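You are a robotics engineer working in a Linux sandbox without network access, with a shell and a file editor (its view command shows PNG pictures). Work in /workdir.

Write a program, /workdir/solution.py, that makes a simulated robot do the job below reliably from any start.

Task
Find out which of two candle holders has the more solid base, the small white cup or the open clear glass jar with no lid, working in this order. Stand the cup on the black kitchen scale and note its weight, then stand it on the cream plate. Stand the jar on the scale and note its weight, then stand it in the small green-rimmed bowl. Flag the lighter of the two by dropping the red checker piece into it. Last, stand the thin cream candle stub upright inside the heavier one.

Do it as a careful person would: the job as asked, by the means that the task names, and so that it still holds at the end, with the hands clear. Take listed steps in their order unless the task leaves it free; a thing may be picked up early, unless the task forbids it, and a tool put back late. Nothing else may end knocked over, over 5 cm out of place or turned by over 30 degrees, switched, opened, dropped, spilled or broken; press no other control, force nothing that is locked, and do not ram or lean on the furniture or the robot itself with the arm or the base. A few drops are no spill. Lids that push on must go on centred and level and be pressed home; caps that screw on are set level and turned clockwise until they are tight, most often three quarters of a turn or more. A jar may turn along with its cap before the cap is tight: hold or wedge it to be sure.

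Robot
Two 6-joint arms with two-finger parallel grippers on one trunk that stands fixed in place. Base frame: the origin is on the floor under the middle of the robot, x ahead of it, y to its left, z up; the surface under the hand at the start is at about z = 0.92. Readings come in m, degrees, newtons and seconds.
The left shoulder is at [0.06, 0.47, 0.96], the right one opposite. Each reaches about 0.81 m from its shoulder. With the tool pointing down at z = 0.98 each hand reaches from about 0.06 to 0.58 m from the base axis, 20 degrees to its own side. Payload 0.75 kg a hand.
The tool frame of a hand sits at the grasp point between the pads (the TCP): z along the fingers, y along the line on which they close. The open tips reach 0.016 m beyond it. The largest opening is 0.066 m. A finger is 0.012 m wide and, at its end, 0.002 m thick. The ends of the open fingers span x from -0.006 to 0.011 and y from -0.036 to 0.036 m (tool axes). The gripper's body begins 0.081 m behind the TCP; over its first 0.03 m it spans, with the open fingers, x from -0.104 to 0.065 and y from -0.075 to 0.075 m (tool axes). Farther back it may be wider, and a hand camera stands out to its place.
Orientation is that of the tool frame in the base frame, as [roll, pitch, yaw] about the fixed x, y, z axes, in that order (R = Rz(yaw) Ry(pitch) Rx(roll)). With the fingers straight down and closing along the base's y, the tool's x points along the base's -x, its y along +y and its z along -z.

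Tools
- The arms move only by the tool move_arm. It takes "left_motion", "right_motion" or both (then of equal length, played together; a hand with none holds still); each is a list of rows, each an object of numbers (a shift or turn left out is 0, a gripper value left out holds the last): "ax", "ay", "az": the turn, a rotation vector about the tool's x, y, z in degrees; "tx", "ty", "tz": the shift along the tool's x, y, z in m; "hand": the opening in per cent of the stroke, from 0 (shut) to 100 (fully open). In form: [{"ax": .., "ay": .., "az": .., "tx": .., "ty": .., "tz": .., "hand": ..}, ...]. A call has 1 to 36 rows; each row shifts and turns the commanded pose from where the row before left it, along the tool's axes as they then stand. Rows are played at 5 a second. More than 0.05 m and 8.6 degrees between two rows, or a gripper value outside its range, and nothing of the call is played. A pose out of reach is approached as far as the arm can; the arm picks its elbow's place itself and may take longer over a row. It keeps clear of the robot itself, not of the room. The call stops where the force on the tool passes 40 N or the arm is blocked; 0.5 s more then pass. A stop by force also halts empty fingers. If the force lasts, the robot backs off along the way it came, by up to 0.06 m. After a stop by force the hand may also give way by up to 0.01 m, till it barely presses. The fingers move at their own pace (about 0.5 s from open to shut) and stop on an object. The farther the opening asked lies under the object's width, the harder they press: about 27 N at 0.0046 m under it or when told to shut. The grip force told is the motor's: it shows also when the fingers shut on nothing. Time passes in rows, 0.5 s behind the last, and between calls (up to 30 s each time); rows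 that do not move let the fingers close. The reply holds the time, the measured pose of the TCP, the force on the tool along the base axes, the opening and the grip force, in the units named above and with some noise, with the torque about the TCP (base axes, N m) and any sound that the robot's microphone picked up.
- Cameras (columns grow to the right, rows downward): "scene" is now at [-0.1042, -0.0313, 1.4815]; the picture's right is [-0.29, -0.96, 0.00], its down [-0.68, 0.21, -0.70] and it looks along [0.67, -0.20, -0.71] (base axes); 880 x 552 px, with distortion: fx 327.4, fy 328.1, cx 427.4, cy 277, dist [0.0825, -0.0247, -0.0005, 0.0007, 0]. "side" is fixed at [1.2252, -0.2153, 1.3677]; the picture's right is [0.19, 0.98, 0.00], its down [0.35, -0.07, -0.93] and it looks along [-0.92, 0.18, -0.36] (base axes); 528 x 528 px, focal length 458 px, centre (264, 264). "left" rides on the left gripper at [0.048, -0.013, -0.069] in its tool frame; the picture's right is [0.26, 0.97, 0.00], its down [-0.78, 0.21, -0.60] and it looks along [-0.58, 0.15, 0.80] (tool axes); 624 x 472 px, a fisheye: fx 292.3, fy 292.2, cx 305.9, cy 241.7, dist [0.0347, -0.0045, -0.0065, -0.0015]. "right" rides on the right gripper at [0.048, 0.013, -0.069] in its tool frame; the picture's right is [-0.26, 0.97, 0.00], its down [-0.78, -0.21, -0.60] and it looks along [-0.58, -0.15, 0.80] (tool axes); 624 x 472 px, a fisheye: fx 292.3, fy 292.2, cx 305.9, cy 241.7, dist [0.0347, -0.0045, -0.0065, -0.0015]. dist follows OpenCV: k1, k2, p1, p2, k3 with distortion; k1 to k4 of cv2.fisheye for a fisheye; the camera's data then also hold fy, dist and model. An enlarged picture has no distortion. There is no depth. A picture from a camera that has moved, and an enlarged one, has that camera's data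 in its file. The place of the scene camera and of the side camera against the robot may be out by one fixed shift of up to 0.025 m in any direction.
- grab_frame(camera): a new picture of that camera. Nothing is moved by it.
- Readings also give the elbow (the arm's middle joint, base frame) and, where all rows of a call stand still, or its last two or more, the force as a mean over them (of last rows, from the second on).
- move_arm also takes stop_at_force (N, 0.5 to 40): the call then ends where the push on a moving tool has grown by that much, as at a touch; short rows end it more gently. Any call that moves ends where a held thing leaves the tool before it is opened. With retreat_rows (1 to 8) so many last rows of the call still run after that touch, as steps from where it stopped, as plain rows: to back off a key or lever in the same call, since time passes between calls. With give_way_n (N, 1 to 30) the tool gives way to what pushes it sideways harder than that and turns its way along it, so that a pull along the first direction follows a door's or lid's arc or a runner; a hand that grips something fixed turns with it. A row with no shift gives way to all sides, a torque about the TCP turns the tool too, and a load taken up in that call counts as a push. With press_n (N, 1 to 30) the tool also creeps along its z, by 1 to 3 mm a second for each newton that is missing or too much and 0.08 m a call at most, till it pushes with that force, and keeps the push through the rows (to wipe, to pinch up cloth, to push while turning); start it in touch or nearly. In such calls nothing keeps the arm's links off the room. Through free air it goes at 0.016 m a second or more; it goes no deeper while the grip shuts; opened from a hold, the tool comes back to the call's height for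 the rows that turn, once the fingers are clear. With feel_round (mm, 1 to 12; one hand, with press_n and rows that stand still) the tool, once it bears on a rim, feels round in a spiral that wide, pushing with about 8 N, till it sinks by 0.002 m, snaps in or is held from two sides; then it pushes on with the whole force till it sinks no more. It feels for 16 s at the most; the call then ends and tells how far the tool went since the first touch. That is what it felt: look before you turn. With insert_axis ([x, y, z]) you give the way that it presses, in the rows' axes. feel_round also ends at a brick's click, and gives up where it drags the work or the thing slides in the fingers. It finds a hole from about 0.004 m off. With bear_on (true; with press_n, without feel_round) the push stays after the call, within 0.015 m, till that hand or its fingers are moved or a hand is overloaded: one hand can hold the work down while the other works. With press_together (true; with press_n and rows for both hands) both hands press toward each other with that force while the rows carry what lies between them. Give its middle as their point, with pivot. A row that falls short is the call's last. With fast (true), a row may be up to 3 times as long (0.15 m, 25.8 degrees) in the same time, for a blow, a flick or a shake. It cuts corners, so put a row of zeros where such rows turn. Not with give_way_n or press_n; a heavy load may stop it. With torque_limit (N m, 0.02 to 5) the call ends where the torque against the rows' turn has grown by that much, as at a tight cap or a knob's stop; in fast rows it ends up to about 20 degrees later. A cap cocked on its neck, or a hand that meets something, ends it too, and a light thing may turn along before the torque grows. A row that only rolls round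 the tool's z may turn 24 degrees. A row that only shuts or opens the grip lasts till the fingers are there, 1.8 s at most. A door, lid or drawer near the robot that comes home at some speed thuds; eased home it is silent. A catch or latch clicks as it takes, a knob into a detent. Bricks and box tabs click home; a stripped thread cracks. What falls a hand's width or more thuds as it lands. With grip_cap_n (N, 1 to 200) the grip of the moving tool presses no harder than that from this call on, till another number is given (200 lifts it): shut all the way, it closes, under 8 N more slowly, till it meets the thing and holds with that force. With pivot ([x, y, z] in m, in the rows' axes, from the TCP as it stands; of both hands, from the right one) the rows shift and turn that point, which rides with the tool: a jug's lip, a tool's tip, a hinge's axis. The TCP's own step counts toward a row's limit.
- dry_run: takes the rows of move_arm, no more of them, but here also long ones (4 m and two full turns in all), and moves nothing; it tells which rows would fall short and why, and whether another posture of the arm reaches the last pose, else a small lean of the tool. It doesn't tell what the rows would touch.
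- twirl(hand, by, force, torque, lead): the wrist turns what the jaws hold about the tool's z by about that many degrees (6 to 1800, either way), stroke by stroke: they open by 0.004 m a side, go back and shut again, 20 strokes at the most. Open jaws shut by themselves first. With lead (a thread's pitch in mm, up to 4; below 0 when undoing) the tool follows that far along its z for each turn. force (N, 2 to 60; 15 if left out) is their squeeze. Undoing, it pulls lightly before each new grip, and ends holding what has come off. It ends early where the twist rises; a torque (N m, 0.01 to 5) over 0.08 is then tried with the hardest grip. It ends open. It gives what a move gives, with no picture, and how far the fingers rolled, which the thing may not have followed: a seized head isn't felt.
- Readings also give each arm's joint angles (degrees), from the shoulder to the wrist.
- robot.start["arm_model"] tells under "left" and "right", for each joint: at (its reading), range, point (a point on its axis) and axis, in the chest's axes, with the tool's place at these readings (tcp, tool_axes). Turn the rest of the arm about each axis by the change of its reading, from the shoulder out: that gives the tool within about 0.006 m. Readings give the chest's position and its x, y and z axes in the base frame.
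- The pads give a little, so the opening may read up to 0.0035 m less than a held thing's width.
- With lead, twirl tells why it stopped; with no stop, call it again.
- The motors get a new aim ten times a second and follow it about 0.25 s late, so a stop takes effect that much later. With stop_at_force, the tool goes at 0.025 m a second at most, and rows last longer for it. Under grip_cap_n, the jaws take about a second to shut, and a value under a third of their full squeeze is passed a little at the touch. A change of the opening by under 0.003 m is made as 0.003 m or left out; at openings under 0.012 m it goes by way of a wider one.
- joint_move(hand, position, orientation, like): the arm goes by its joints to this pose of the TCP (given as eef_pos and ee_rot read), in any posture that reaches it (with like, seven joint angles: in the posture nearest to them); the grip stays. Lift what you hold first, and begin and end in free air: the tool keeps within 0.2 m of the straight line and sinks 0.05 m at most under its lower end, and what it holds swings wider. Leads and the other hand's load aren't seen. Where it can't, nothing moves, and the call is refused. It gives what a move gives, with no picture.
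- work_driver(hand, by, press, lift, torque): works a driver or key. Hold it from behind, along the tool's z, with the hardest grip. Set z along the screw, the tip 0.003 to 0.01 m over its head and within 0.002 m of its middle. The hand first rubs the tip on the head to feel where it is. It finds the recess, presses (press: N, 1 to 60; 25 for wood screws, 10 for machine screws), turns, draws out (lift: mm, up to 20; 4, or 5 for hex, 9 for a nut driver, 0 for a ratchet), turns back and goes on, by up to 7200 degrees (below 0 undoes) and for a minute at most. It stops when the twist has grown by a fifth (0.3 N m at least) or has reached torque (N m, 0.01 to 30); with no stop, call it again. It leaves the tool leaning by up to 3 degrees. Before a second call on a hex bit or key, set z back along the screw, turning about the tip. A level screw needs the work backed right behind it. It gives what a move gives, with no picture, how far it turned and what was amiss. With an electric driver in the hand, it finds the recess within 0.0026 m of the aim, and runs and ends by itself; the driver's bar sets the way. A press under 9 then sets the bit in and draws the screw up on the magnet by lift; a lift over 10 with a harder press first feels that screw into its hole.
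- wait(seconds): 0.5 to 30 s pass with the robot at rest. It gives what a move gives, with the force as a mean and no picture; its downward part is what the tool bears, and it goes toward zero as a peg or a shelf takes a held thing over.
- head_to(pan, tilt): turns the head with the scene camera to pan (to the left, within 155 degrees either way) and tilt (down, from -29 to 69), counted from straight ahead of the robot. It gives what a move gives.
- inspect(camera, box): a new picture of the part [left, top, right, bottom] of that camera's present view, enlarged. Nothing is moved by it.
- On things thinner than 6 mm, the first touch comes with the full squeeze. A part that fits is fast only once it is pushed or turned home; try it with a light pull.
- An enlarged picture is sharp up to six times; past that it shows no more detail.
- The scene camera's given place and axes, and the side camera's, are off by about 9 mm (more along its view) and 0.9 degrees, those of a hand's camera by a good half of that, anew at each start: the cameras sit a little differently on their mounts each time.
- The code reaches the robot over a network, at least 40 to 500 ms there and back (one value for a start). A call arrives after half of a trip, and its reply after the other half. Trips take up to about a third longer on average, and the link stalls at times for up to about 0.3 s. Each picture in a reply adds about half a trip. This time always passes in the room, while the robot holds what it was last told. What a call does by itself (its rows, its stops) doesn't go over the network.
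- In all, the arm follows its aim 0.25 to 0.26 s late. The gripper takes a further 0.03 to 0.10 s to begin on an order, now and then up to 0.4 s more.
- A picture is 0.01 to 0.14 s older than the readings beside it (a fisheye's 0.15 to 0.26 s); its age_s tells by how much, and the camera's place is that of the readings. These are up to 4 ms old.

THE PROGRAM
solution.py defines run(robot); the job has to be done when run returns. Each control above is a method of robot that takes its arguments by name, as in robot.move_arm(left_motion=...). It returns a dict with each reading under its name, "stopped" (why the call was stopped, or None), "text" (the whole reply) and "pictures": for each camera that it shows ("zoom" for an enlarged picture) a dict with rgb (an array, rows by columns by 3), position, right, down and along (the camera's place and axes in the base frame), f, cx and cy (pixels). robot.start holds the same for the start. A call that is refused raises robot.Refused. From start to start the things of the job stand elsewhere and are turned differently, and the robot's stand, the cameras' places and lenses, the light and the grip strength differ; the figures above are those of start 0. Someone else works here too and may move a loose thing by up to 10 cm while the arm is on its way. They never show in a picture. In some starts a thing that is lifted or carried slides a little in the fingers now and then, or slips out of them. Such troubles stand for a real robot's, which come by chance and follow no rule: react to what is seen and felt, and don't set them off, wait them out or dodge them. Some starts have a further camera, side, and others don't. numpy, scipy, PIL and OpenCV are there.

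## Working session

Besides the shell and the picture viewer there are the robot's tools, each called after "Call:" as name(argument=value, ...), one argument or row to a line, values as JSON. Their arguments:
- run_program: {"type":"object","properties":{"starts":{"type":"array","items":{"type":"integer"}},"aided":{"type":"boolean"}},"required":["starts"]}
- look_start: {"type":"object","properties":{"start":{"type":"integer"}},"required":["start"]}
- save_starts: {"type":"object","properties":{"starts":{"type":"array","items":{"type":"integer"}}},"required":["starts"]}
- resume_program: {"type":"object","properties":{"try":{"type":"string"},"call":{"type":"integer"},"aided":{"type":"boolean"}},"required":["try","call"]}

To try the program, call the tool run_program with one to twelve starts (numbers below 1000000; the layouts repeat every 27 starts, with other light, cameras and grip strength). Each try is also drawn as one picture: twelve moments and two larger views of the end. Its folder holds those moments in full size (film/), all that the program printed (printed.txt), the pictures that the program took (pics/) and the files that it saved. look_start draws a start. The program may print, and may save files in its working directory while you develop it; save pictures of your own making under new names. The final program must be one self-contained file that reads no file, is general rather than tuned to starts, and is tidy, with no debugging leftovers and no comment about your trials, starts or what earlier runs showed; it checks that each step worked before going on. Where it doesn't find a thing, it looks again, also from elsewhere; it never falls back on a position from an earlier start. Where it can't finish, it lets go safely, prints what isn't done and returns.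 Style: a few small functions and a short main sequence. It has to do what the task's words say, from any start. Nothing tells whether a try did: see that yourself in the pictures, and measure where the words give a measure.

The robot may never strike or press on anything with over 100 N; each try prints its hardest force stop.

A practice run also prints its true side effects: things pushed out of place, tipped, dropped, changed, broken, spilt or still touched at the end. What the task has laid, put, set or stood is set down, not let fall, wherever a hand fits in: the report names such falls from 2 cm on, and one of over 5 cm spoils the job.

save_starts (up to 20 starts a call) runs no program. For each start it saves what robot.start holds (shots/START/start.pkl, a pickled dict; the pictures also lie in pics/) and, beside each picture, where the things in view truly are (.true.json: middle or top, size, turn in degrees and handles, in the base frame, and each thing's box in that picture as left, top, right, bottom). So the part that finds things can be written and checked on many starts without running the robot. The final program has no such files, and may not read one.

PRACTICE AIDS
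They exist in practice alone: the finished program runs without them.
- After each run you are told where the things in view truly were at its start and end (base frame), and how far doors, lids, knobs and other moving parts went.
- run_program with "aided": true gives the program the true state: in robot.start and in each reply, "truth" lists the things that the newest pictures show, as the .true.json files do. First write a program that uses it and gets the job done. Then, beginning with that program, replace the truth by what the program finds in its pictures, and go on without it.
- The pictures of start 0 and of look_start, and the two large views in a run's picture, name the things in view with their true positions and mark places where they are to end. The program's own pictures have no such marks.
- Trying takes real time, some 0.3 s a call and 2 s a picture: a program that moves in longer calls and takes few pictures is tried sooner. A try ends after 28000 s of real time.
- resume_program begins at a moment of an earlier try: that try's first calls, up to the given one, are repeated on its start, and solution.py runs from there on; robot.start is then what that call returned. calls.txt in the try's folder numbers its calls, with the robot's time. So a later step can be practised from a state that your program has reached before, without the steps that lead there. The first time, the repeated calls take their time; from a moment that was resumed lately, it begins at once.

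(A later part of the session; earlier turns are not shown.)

Call:
run_program(
  starts=[137,138,139,140,141,142,143,144,145,146,147,148],
)

```text
start 137: the program ran to its end; ended at 405 s after 231 calls; force stops 0; side effects: none; picture: runs/040_start137/film.png
truly, at the start (base frame, m): espresso cup middle [0.599, -0.03, 0.949], turned 0.0 degrees; kitchen scale pan top [0.438, -0.07, 0.938], turned -90.0 degrees; side plate middle [0.45, 0.17, 0.932], turned 100.0 degrees; mason jar middle [0.604, -0.132, 0.964], turned -8.0 degrees; pudding basin middle [0.505, -0.37, 0.943], turned -101.0 degrees; checker middle [0.291, -0.237, 0.924], turned 64.0 degrees; candle stub middle [0.294, 0.109, 0.952], turned -124.0 degrees; kitchen scale tare button middle [0.334, -0.125, 0.939], slid to -0.0 (shut 0.0, open 0.002); egg scale middle [0.47, 0.35, 0.962], turned 0.0 degrees; kitchen scale middle [0.42, -0.07, 0.929], turned -90.0 degrees; egg scale pan middle [0.518, 0.35, 0.967], slid to 0.0001 (shut 0.0, open 0.006)
truly, at the end (base frame, m): espresso cup middle [0.468, 0.176, 0.954], turned 9.0 degrees; kitchen scale pan top [0.438, -0.07, 0.938], turned -90.0 degrees; side plate middle [0.45, 0.17, 0.932], turned 100.0 degrees; mason jar middle [0.507, -0.368, 0.971], turned -26.0 degrees; pudding basin middle [0.505, -0.37, 0.943], turned -101.0 degrees; checker middle [0.507, -0.368, 0.935], turned 31.0 degrees; candle stub middle [0.448, 0.174, 0.963], turned -108.0 degrees; egg scale middle [0.47, 0.35, 0.962], turned 0.0 degrees; egg scale pan middle [0.518, 0.35, 0.967], slid to 0.0001 (shut 0.0, open 0.006); kitchen scale tare button middle [0.334, -0.125, 0.939], slid to -0.0 (shut 0.0, open 0.002)
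truly, parts that move: kitchen scale tare button slides from 0 (shut) to 2 (open) mm: -0 at the start, -0 to -0 on the way, -0 at the end; egg scale pan slides from 0 (shut) to 6 (open) mm: 0.1 at the start, 0.1 to 0.1 on the way, 0.1 at the end
The cup weighs 148 g.
The jar weighs 132 g.
The cup has the more solid base.

start 138: the program ran to its end; ended at 454 s after 246 calls; force stops 0; side effects: none; picture: runs/040_start138/film.png
truly, at the start (base frame, m): espresso cup middle [0.58, -0.063, 0.949], turned -120.0 degrees; kitchen scale pan top [0.388, -0.02, 0.938], turned -90.0 degrees; side plate middle [0.43, 0.2, 0.932], turned -82.0 degrees; mason jar middle [0.564, -0.247, 0.964], turned 78.0 degrees; pudding basin middle [0.38, -0.198, 0.943], turned 26.0 degrees; checker middle [0.293, -0.315, 0.924], turned -150.0 degrees; candle stub middle [0.245, 0.163, 0.952], turned 67.0 degrees; egg scale middle [0.42, 0.4, 0.962], turned 0.0 degrees; kitchen scale tare button middle [0.284, -0.075, 0.939], slid to -0.0 (shut 0.0, open 0.002); egg scale pan middle [0.468, 0.4, 0.967], slid to 0.0001 (shut 0.0, open 0.006); kitchen scale middle [0.37, -0.02, 0.929], turned -90.0 degrees
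truly, at the end (base frame, m): espresso cup middle [0.426, 0.179, 0.954], turned -91.0 degrees; kitchen scale pan top [0.388, -0.02, 0.938], turned -90.0 degrees; side plate middle [0.43, 0.2, 0.932], turned -81.0 degrees; mason jar middle [0.381, -0.198, 0.971], turned 97.0 degrees; pudding basin middle [0.38, -0.198, 0.943], turned 26.0 degrees; checker middle [0.38, -0.2, 0.935], turned -143.0 degrees; candle stub middle [0.421, 0.201, 0.963], turned 88.0 degrees; egg scale middle [0.42, 0.4, 0.962], turned 0.0 degrees; egg scale pan middle [0.468, 0.4, 0.967], slid to 0.0001 (shut 0.0, open 0.006)
truly, parts that move: kitchen scale tare button slides from 0 (shut) to 2 (open) mm: -0 at the start, -0 to -0 on the way, -0 at the end; egg scale pan slides from 0 (shut) to 6 (open) mm: 0.1 at the start, 0.1 to 0.1 on the way, 0.1 at the end
The cup weighs 149 g.
The jar weighs 132 g.
The cup has the more solid base.

start 139: the program ran to its end; ended at 651 s after 296 calls; force stops 0; side effects: none; picture: runs/040_start139/film.png
truly, at the start (base frame, m): espresso cup middle [0.566, -0.029, 0.949], turned -2.0 degrees; kitchen scale pan top [0.388, -0.02, 0.938], turned -90.0 degrees; side plate middle [0.433, 0.233, 0.932], turned -180.0 degrees; mason jar middle [0.657, -0.151, 0.964], turned 128.0 degrees; pudding basin middle [0.484, -0.206, 0.943], turned -71.0 degrees; checker middle [0.32, -0.221, 0.924], turned -78.0 degrees; candle stub middle [0.295, 0.129, 0.952], turned 107.0 degrees; egg scale middle [0.42, 0.4, 0.962], turned 0.0 degrees; kitchen scale tare button middle [0.284, -0.075, 0.939], slid to -0.0 (shut 0.0, open 0.002); egg scale pan middle [0.468, 0.4, 0.967], slid to 0.0001 (shut 0.0, open 0.006); kitchen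 scale middle [0.37, -0.02, 0.929], turned -90.0 degrees
truly, at the end (base frame, m): espresso cup middle [0.454, 0.238, 0.954], turned 19.0 degrees; kitchen scale pan top [0.388, -0.02, 0.938], turned -90.0 degrees; side plate middle [0.433, 0.233, 0.932], turned -180.0 degrees; mason jar middle [0.485, -0.206, 0.971], turned 143.0 degrees; pudding basin middle [0.484, -0.206, 0.943], turned -71.0 degrees; checker middle [0.484, -0.207, 0.935], turned -90.0 degrees; candle stub middle [0.434, 0.233, 0.963], turned 131.0 degrees; egg scale middle [0.42, 0.4, 0.962], turned 0.0 degrees; egg scale pan middle [0.468, 0.4, 0.967], slid to 0.0001 (shut 0.0, open 0.006)
truly, parts that move: kitchen scale tare button slides from 0 (shut) to 2 (open) mm: -0 at the start, -0 to -0 on the way, -0 at the end; egg scale pan slides from 0 (shut) to 6 (open) mm: 0.1 at the start, 0.1 to 0.1 on the way, 0.1 at the end
The cup weighs 148 g.
Looking again: the left hand has lost its hold.
The jar weighs 132 g.
Looking again: the checker is not seen at the jar.
Looking again: the candle is not where it was.
The cup has the more solid base.

start 140: the program ran to its end; ended at 491 s after 256 calls; force stops 0; side effects: none; picture: runs/040_start140/film.png
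truly, at the start (base frame, m): espresso cup middle [0.599, -0.03, 0.949], turned 0.0 degrees; kitchen scale pan top [0.438, -0.07, 0.938], turned -90.0 degrees; side plate middle [0.49, 0.15, 0.932], turned -92.0 degrees; mason jar middle [0.669, -0.162, 0.964], turned -158.0 degrees; pudding basin middle [0.495, -0.343, 0.943], turned 60.0 degrees; checker middle [0.359, -0.249, 0.924], turned 134.0 degrees; candle stub middle [0.3, 0.125, 0.952], turned 149.0 degrees; kitchen scale tare button middle [0.334, -0.125, 0.939], slid to -0.0 (shut 0.0, open 0.002); egg scale middle [0.47, 0.35, 0.962], turned 0.0 degrees; kitchen scale middle [0.42, -0.07, 0.929], turned -90.0 degrees; egg scale pan middle [0.518, 0.35, 0.967], slid to 0.0001 (shut 0.0, open 0.006)
truly, at the end (base frame, m): espresso cup middle [0.499, 0.158, 0.954], turned 7.0 degrees; kitchen scale pan top [0.438, -0.07, 0.938], turned -90.0 degrees; side plate middle [0.49, 0.15, 0.932], turned -92.0 degrees; mason jar middle [0.496, -0.342, 0.971], turned -160.0 degrees; pudding basin middle [0.495, -0.343, 0.943], turned 60.0 degrees; checker middle [0.496, -0.342, 0.935], turned 114.0 degrees; candle stub middle [0.475, 0.158, 0.963], turned 169.0 degrees; egg scale middle [0.47, 0.35, 0.962], turned 0.0 degrees; egg scale pan middle [0.518, 0.35, 0.967], slid to 0.0001 (shut 0.0, open 0.006); kitchen scale tare button middle [0.334, -0.125, 0.939], slid to -0.0 (shut 0.0, open 0.002)
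truly, parts that move: kitchen scale tare button slides from 0 (shut) to 2 (open) mm: -0 at the start, -0 to -0 on the way, -0 at the end; egg scale pan slides from 0 (shut) to 6 (open) mm: 0.1 at the start, 0.1 to 0.1 on the way, 0.1 at the end
The cup weighs 149 g.
Looking again: the right hand has lost its hold.
The jar weighs 132 g.
The cup has the more solid base.

start 141: the program ran to its end; ended at 402 s after 260 calls; force stops 0; side effects: none; picture: runs/040_start141/film.png
truly, at the start (base frame, m): espresso cup middle [0.549, 0.07, 0.949], turned 0.0 degrees; kitchen scale pan top [0.388, 0.03, 0.938], turned -90.0 degrees; side plate middle [0.431, 0.264, 0.932], turned 2.0 degrees; mason jar middle [0.623, -0.146, 0.964], turned -11.0 degrees; pudding basin middle [0.405, -0.261, 0.943], turned -135.0 degrees; checker middle [0.291, -0.103, 0.924], turned 125.0 degrees; candle stub middle [0.256, 0.253, 0.952], turned -168.0 degrees; egg scale middle [0.42, 0.45, 0.962], turned 0.0 degrees; egg scale pan middle [0.468, 0.45, 0.967], slid to 0.0001 (shut 0.0, open 0.006)
truly, at the end (base frame, m): espresso cup middle [0.453, 0.267, 0.954], turned 11.0 degrees; kitchen scale pan top [0.388, 0.03, 0.938], turned -90.0 degrees; side plate middle [0.431, 0.264, 0.932], turned 2.0 degrees; mason jar middle [0.405, -0.262, 0.971], turned -9.0 degrees; pudding basin middle [0.405, -0.261, 0.943], turned -134.0 degrees; checker middle [0.405, -0.262, 0.935], turned 98.0 degrees; candle stub middle [0.432, 0.266, 0.963], turned -149.0 degrees; egg scale middle [0.42, 0.45, 0.962], turned 0.0 degrees; egg scale pan middle [0.468, 0.45, 0.967], slid to 0.0001 (shut 0.0, open 0.006)
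truly, parts that move: egg scale pan slides from 0 (shut) to 6 (open) mm: 0.1 at the start, 0.1 to 0.1 on the way, 0.1 at the end; kitchen scale tare button slides from 0 (shut) to 2 (open) mm: -0 at the start, -0 to -0 on the way, -0 at the end; island drawer slides from 0 (shut) to 410 (open) mm: 0 at the start, 0 to 0 on the way, 0 at the end
The cup weighs 149 g.
The jar weighs 132 g.
The cup has the more solid base.

start 142: the program ran to its end; ended at 435 s after 244 calls; force stops 0; side effects: none; picture: runs/040_start142/film.png
truly, at the start (base frame, m): espresso cup middle [0.655, -0.073, 0.949], turned -32.0 degrees; kitchen scale pan top [0.388, -0.02, 0.938], turned -90.0 degrees; side plate middle [0.43, 0.242, 0.932], turned -2.0 degrees; mason jar middle [0.564, -0.229, 0.964], turned 177.0 degrees; pudding basin middle [0.42, -0.241, 0.943], turned 68.0 degrees; checker middle [0.271, -0.292, 0.924], turned -28.0 degrees; candle stub middle [0.248, 0.175, 0.952], turned 45.0 degrees; egg scale middle [0.42, 0.4, 0.962], turned 0.0 degrees; kitchen scale tare button middle [0.284, -0.075, 0.939], slid to -0.0 (shut 0.0, open 0.002); egg scale pan middle [0.468, 0.4, 0.967], slid to 0.0001 (shut 0.0, open 0.006); kitchen scale middle [0.37, -0.02, 0.929], turned -90.0 degrees
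truly, at the end (base frame, m): espresso cup middle [0.445, 0.242, 0.954], turned 1.0 degrees; kitchen scale pan top [0.388, -0.02, 0.938], turned -90.0 degrees; side plate middle [0.43, 0.242, 0.932], turned -2.0 degrees; mason jar middle [0.421, -0.241, 0.971], turned -176.0 degrees; pudding basin middle [0.42, -0.241, 0.943], turned 68.0 degrees; checker middle [0.42, -0.241, 0.935], turned -38.0 degrees; candle stub middle [0.426, 0.241, 0.963], turned 73.0 degrees; egg scale middle [0.42, 0.4, 0.962], turned 0.0 degrees; egg scale pan middle [0.468, 0.4, 0.967], slid to 0.0001 (shut 0.0, open 0.006)
truly, parts that move: kitchen scale tare button slides from 0 (shut) to 2 (open) mm: -0 at the start, -0 to -0 on the way, -0 at the end; egg scale pan slides from 0 (shut) to 6 (open) mm: 0.1 at the start, 0.1 to 0.1 on the way, 0.1 at the end; island drawer slides from 0 (shut) to 410 (open) mm: 0 at the start, 0 to 0 on the way, 0 at the end; island child lock turns from 0 (shut) to 90 (open) degrees: -0 at the start, -0 to -0 on the way, -0 at the end
The cup weighs 149 g.
The jar weighs 132 g.
The cup has the more solid base.

start 143: the program ran to its end; ended at 430 s after 243 calls; force stops 0; side effects: none; picture: runs/040_start143/film.png
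truly, at the start (base frame, m): espresso cup middle [0.549, 0.02, 0.949], turned 0.0 degrees; kitchen scale pan top [0.388, -0.02, 0.938], turned -90.0 degrees; side plate middle [0.461, 0.23, 0.932], turned 176.0 degrees; mason jar middle [0.601, -0.15, 0.964], turned 106.0 degrees; pudding basin middle [0.423, -0.309, 0.943], turned 119.0 degrees; checker middle [0.287, -0.192, 0.924], turned 140.0 degrees; candle stub middle [0.254, 0.288, 0.952], turned -2.0 degrees; kitchen scale tare button middle [0.284, -0.075, 0.939], slid to -0.0 (shut 0.0, open 0.002); egg scale middle [0.42, 0.4, 0.962], turned 0.0 degrees; egg scale pan middle [0.468, 0.4, 0.967], slid to 0.0001 (shut 0.0, open 0.006); kitchen scale middle [0.37, -0.02, 0.929], turned -90.0 degrees
truly, at the end (base frame, m): espresso cup middle [0.479, 0.228, 0.954], turned 12.0 degrees; kitchen scale pan top [0.388, -0.02, 0.938], turned -90.0 degrees; side plate middle [0.461, 0.23, 0.932], turned 176.0 degrees; mason jar middle [0.423, -0.308, 0.971], turned 97.0 degrees; pudding basin middle [0.423, -0.309, 0.943], turned 119.0 degrees; checker middle [0.424, -0.308, 0.935], turned 113.0 degrees; candle stub middle [0.456, 0.225, 0.963], turned 4.0 degrees; egg scale middle [0.42, 0.4, 0.962], turned 0.0 degrees; egg scale pan middle [0.468, 0.4, 0.967], slid to 0.0001 (shut 0.0, open 0.006); kitchen scale tare button middle [0.284, -0.075, 0.939], slid to -0.0 (shut 0.0, open 0.002)
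truly, parts that move: kitchen scale tare button slides from 0 (shut) to 2 (open) mm: -0 at the start, -0 to -0 on the way, -0 at the end; egg scale pan slides from 0 (shut) to 6 (open) mm: 0.1 at the start, 0.1 to 0.1 on the way, 0.1 at the end
The cup weighs 149 g.
The jar weighs 132 g.
The cup has the more solid base.

start 144: the program ran to its end; ended at 411 s after 241 calls; force stops 0; side effects: none; picture: runs/040_start144/film.png
truly, at the start (base frame, m): espresso cup middle [0.549, -0.08, 0.949], turned 0.0 degrees; kitchen scale pan top [0.388, -0.12, 0.938], turned -90.0 degrees; side plate middle [0.44, 0.1, 0.932], turned -92.0 degrees; mason jar middle [0.645, -0.245, 0.964], turned -165.0 degrees; pudding basin middle [0.447, -0.347, 0.943], turned 55.0 degrees; checker middle [0.267, -0.291, 0.924], turned -37.0 degrees; candle stub middle [0.304, 0.056, 0.952], turned 127.0 degrees; kitchen scale tare button middle [0.284, -0.175, 0.939], slid to -0.0 (shut 0.0, open 0.002); kitchen scale middle [0.37, -0.12, 0.929], turned -90.0 degrees; egg scale middle [0.42, 0.3, 0.962], turned 0.0 degrees; egg scale pan middle [0.468, 0.3, 0.967], slid to 0.0001 (shut 0.0, open 0.006)
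truly, at the end (base frame, m): espresso cup middle [0.454, 0.108, 0.954], turned 6.0 degrees; kitchen scale pan top [0.388, -0.12, 0.938], turned -90.0 degrees; side plate middle [0.44, 0.1, 0.932], turned -92.0 degrees; mason jar middle [0.444, -0.346, 0.971], turned -168.0 degrees; pudding basin middle [0.447, -0.347, 0.943], turned 55.0 degrees; checker middle [0.444, -0.345, 0.935], turned -60.0 degrees; candle stub middle [0.43, 0.109, 0.963], turned 140.0 degrees; egg scale middle [0.42, 0.3, 0.962], turned 0.0 degrees; egg scale pan middle [0.468, 0.3, 0.967], slid to 0.0001 (shut 0.0, open 0.006); kitchen scale tare button middle [0.284, -0.175, 0.939], slid to -0.0 (shut 0.0, open 0.002); kitchen scale middle [0.37, -0.12, 0.929], turned -90.0 degrees
truly, parts that move: kitchen scale tare button slides from 0 (shut) to 2 (open) mm: -0 at the start, -0 to -0 on the way, -0 at the end; egg scale pan slides from 0 (shut) to 6 (open) mm: 0.1 at the start, 0.1 to 0.1 on the way, 0.1 at the end; island drawer slides from 0 (shut) to 410 (open) mm: 0 at the start, 0 to 0 on the way, 0 at the end
The cup weighs 149 g.
The jar weighs 132 g.
The cup has the more solid base.

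start 145: the program ran to its end; ended at 490 s after 286 calls; force stops 0; side effects: none; picture: runs/040_start145/film.png
truly, at the start (base frame, m): espresso cup middle [0.549, 0.02, 0.949], turned 0.0 degrees; kitchen scale pan top [0.388, -0.02, 0.938], turned -90.0 degrees; side plate middle [0.434, 0.221, 0.932], turned 95.0 degrees; mason jar middle [0.554, -0.096, 0.964], turned 33.0 degrees; pudding basin middle [0.501, -0.314, 0.943], turned 9.0 degrees; checker middle [0.262, -0.236, 0.924], turned 49.0 degrees; candle stub middle [0.289, 0.237, 0.952], turned 145.0 degrees; kitchen scale tare button middle [0.284, -0.075, 0.939], slid to -0.0 (shut 0.0, open 0.002); egg scale middle [0.42, 0.4, 0.962], turned 0.0 degrees; egg scale pan middle [0.468, 0.4, 0.967], slid to 0.0001 (shut 0.0, open 0.006); kitchen scale middle [0.37, -0.02, 0.929], turned -90.0 degrees
truly, at the end (base frame, m): espresso cup middle [0.447, 0.226, 0.954], turned 17.0 degrees; kitchen scale pan top [0.388, -0.02, 0.938], turned -90.0 degrees; side plate middle [0.434, 0.221, 0.932], turned 95.0 degrees; mason jar middle [0.503, -0.314, 0.971], turned 16.0 degrees; pudding basin middle [0.501, -0.314, 0.943], turned 9.0 degrees; checker middle [0.504, -0.314, 0.935], turned 21.0 degrees; candle stub middle [0.428, 0.22, 0.963], turned 156.0 degrees; egg scale middle [0.42, 0.4, 0.962], turned 0.0 degrees; egg scale pan middle [0.468, 0.4, 0.967], slid to 0.0001 (shut 0.0, open 0.006)
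truly, parts that move: kitchen scale tare button slides from 0 (shut) to 2 (open) mm: -0 at the start, -0 to -0 on the way, -0 at the end; egg scale pan slides from 0 (shut) to 6 (open) mm: 0.1 at the start, 0.1 to 0.1 on the way, 0.1 at the end; island drawer slides from 0 (shut) to 410 (open) mm: 0 at the start, 0 to 0 on the way, 0 at the end
Looking again: the cup is not where it was.
The cup weighs 149 g.
The jar weighs 132 g.
The cup has the more solid base.

start 146: the program ran to its end; ended at 701 s after 301 calls; force stops 0; side effects: none; picture: runs/040_start146/film.png
truly, at the start (base frame, m): espresso cup middle [0.599, -0.13, 0.949], turned 0.0 degrees; kitchen scale pan top [0.438, -0.17, 0.938], turned -90.0 degrees; side plate middle [0.49, 0.05, 0.932], turned -92.0 degrees; mason jar middle [0.593, -0.226, 0.964], turned -55.0 degrees; pudding basin middle [0.504, -0.474, 0.943], turned 92.0 degrees; checker middle [0.321, -0.293, 0.924], turned 38.0 degrees; candle stub middle [0.358, 0.103, 0.952], turned -129.0 degrees; kitchen scale tare button middle [0.334, -0.225, 0.939], slid to -0.0 (shut 0.0, open 0.002); kitchen scale middle [0.42, -0.17, 0.929], turned -90.0 degrees; egg scale middle [0.47, 0.25, 0.962], turned 0.0 degrees; egg scale pan middle [0.518, 0.25, 0.967], slid to 0.0001 (shut 0.0, open 0.006)
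truly, at the end (base frame, m): espresso cup middle [0.506, 0.065, 0.954], turned 30.0 degrees; kitchen scale pan top [0.438, -0.17, 0.938], turned -90.0 degrees; side plate middle [0.49, 0.05, 0.932], turned -92.0 degrees; mason jar middle [0.503, -0.474, 0.971], turned -80.0 degrees; pudding basin middle [0.504, -0.474, 0.943], turned 92.0 degrees; checker middle [0.506, -0.476, 0.935], turned -6.0 degrees; candle stub middle [0.487, 0.058, 0.963], turned -122.0 degrees; kitchen scale tare button middle [0.334, -0.225, 0.939], slid to -0.0 (shut 0.0, open 0.002); egg scale middle [0.47, 0.25, 0.962], turned 0.0 degrees; egg scale pan middle [0.518, 0.25, 0.967], slid to 0.0001 (shut 0.0, open 0.006); kitchen scale middle [0.42, -0.17, 0.929], turned -90.0 degrees
truly, parts that move: kitchen scale tare button slides from 0 (shut) to 2 (open) mm: -0 at the start, -0 to -0 on the way, -0 at the end; egg scale pan slides from 0 (shut) to 6 (open) mm: 0.1 at the start, 0.1 to 0.1 on the way, 0.1 at the end
The cup weighs 149 g.
Looking again: the cup is not where it was.
The jar weighs 132 g.
Looking again: the candle is not seen at the cup.
The cup has the more solid base.

start 147: the program ran to its end; ended at 404 s after 246 calls; force stops 0; side effects: none; picture: runs/040_start147/film.png
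truly, at the start (base frame, m): espresso cup middle [0.599, -0.03, 0.949], turned 0.0 degrees; kitchen scale pan top [0.438, -0.07, 0.938], turned -90.0 degrees; side plate middle [0.494, 0.18, 0.932], turned -81.0 degrees; mason jar middle [0.679, -0.254, 0.964], turned -49.0 degrees; pudding basin middle [0.526, -0.34, 0.943], turned -115.0 degrees; checker middle [0.486, -0.204, 0.924], turned 90.0 degrees; candle stub middle [0.313, 0.052, 0.952], turned 7.0 degrees; kitchen scale tare button middle [0.334, -0.125, 0.939], slid to -0.0 (shut 0.0, open 0.002); egg scale middle [0.47, 0.35, 0.962], turned 0.0 degrees; kitchen scale middle [0.42, -0.07, 0.929], turned -90.0 degrees; egg scale pan middle [0.518, 0.35, 0.967], slid to 0.0001 (shut 0.0, open 0.006)
truly, at the end (base frame, m): espresso cup middle [0.503, 0.185, 0.954], turned 28.0 degrees; kitchen scale pan top [0.438, -0.07, 0.938], turned -90.0 degrees; side plate middle [0.494, 0.18, 0.932], turned -81.0 degrees; mason jar middle [0.525, -0.34, 0.971], turned -52.0 degrees; pudding basin middle [0.526, -0.34, 0.943], turned -115.0 degrees; checker middle [0.527, -0.339, 0.935], turned 73.0 degrees; candle stub middle [0.481, 0.179, 0.963], turned 34.0 degrees; egg scale middle [0.47, 0.35, 0.962], turned 0.0 degrees; egg scale pan middle [0.518, 0.35, 0.967], slid to 0.0001 (shut 0.0, open 0.006); kitchen scale tare button middle [0.334, -0.125, 0.939], slid to -0.0 (shut 0.0, open 0.002)
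truly, parts that move: kitchen scale tare button slides from 0 (shut) to 2 (open) mm: -0 at the start, -0 to -0 on the way, -0 at the end; egg scale pan slides from 0 (shut) to 6 (open) mm: 0.1 at the start, 0.1 to 0.1 on the way, 0.1 at the end
The cup weighs 149 g.
The jar weighs 132 g.
The cup has the more solid base.

start 148: the program ran to its end; ended at 430 s after 254 calls; force stops 0; side effects: none; picture: runs/040_start148/film.png
truly, at the start (base frame, m): espresso cup middle [0.549, 0.07, 0.949], turned 0.0 degrees; kitchen scale pan top [0.388, 0.03, 0.938], turned -90.0 degrees; side plate middle [0.476, 0.27, 0.932], turned -88.0 degrees; mason jar middle [0.54, -0.115, 0.964], turned 150.0 degrees; pudding basin middle [0.455, -0.26, 0.943], turned -166.0 degrees; checker middle [0.308, -0.24, 0.924], turned 163.0 degrees; candle stub middle [0.291, 0.218, 0.952], turned 108.0 degrees; egg scale middle [0.42, 0.45, 0.962], turned 0.0 degrees; egg scale pan middle [0.468, 0.45, 0.967], slid to 0.0001 (shut 0.0, open 0.006)
truly, at the end (base frame, m): espresso cup middle [0.491, 0.273, 0.954], turned 15.0 degrees; kitchen scale pan top [0.388, 0.03, 0.938], turned -90.0 degrees; side plate middle [0.476, 0.27, 0.932], turned -88.0 degrees; mason jar middle [0.455, -0.26, 0.971], turned 142.0 degrees; pudding basin middle [0.455, -0.26, 0.943], turned -166.0 degrees; checker middle [0.453, -0.256, 0.935], turned 164.0 degrees; candle stub middle [0.467, 0.269, 0.963], turned 129.0 degrees; egg scale middle [0.42, 0.45, 0.962], turned 0.0 degrees; egg scale pan middle [0.468, 0.45, 0.967], slid to 0.0001 (shut 0.0, open 0.006)
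truly, parts that move: egg scale pan slides from 0 (shut) to 6 (open) mm: 0.1 at the start, 0.1 to 0.1 on the way, 0.1 at the end; kitchen scale tare button slides from 0 (shut) to 2 (open) mm: -0 at the start, -0 to -0 on the way, -0 at the end
The cup weighs 149 g.
The jar weighs 132 g.
The cup has the more solid base.
```

```bash
cd /workdir && cmp solution.py dev/main_v9.py && echo same && python3 -m py_compile solution.py && echo compiles && wc -l solution.py && grep -nE "open\(|truth|pickle|imwrite|np\.load|np\.save" solution.py; ls
```

```text
same
compiles
1051 solution.py
__pycache__
debug.txt
dev
pics
runs
shots
solution.py
start0
view
```

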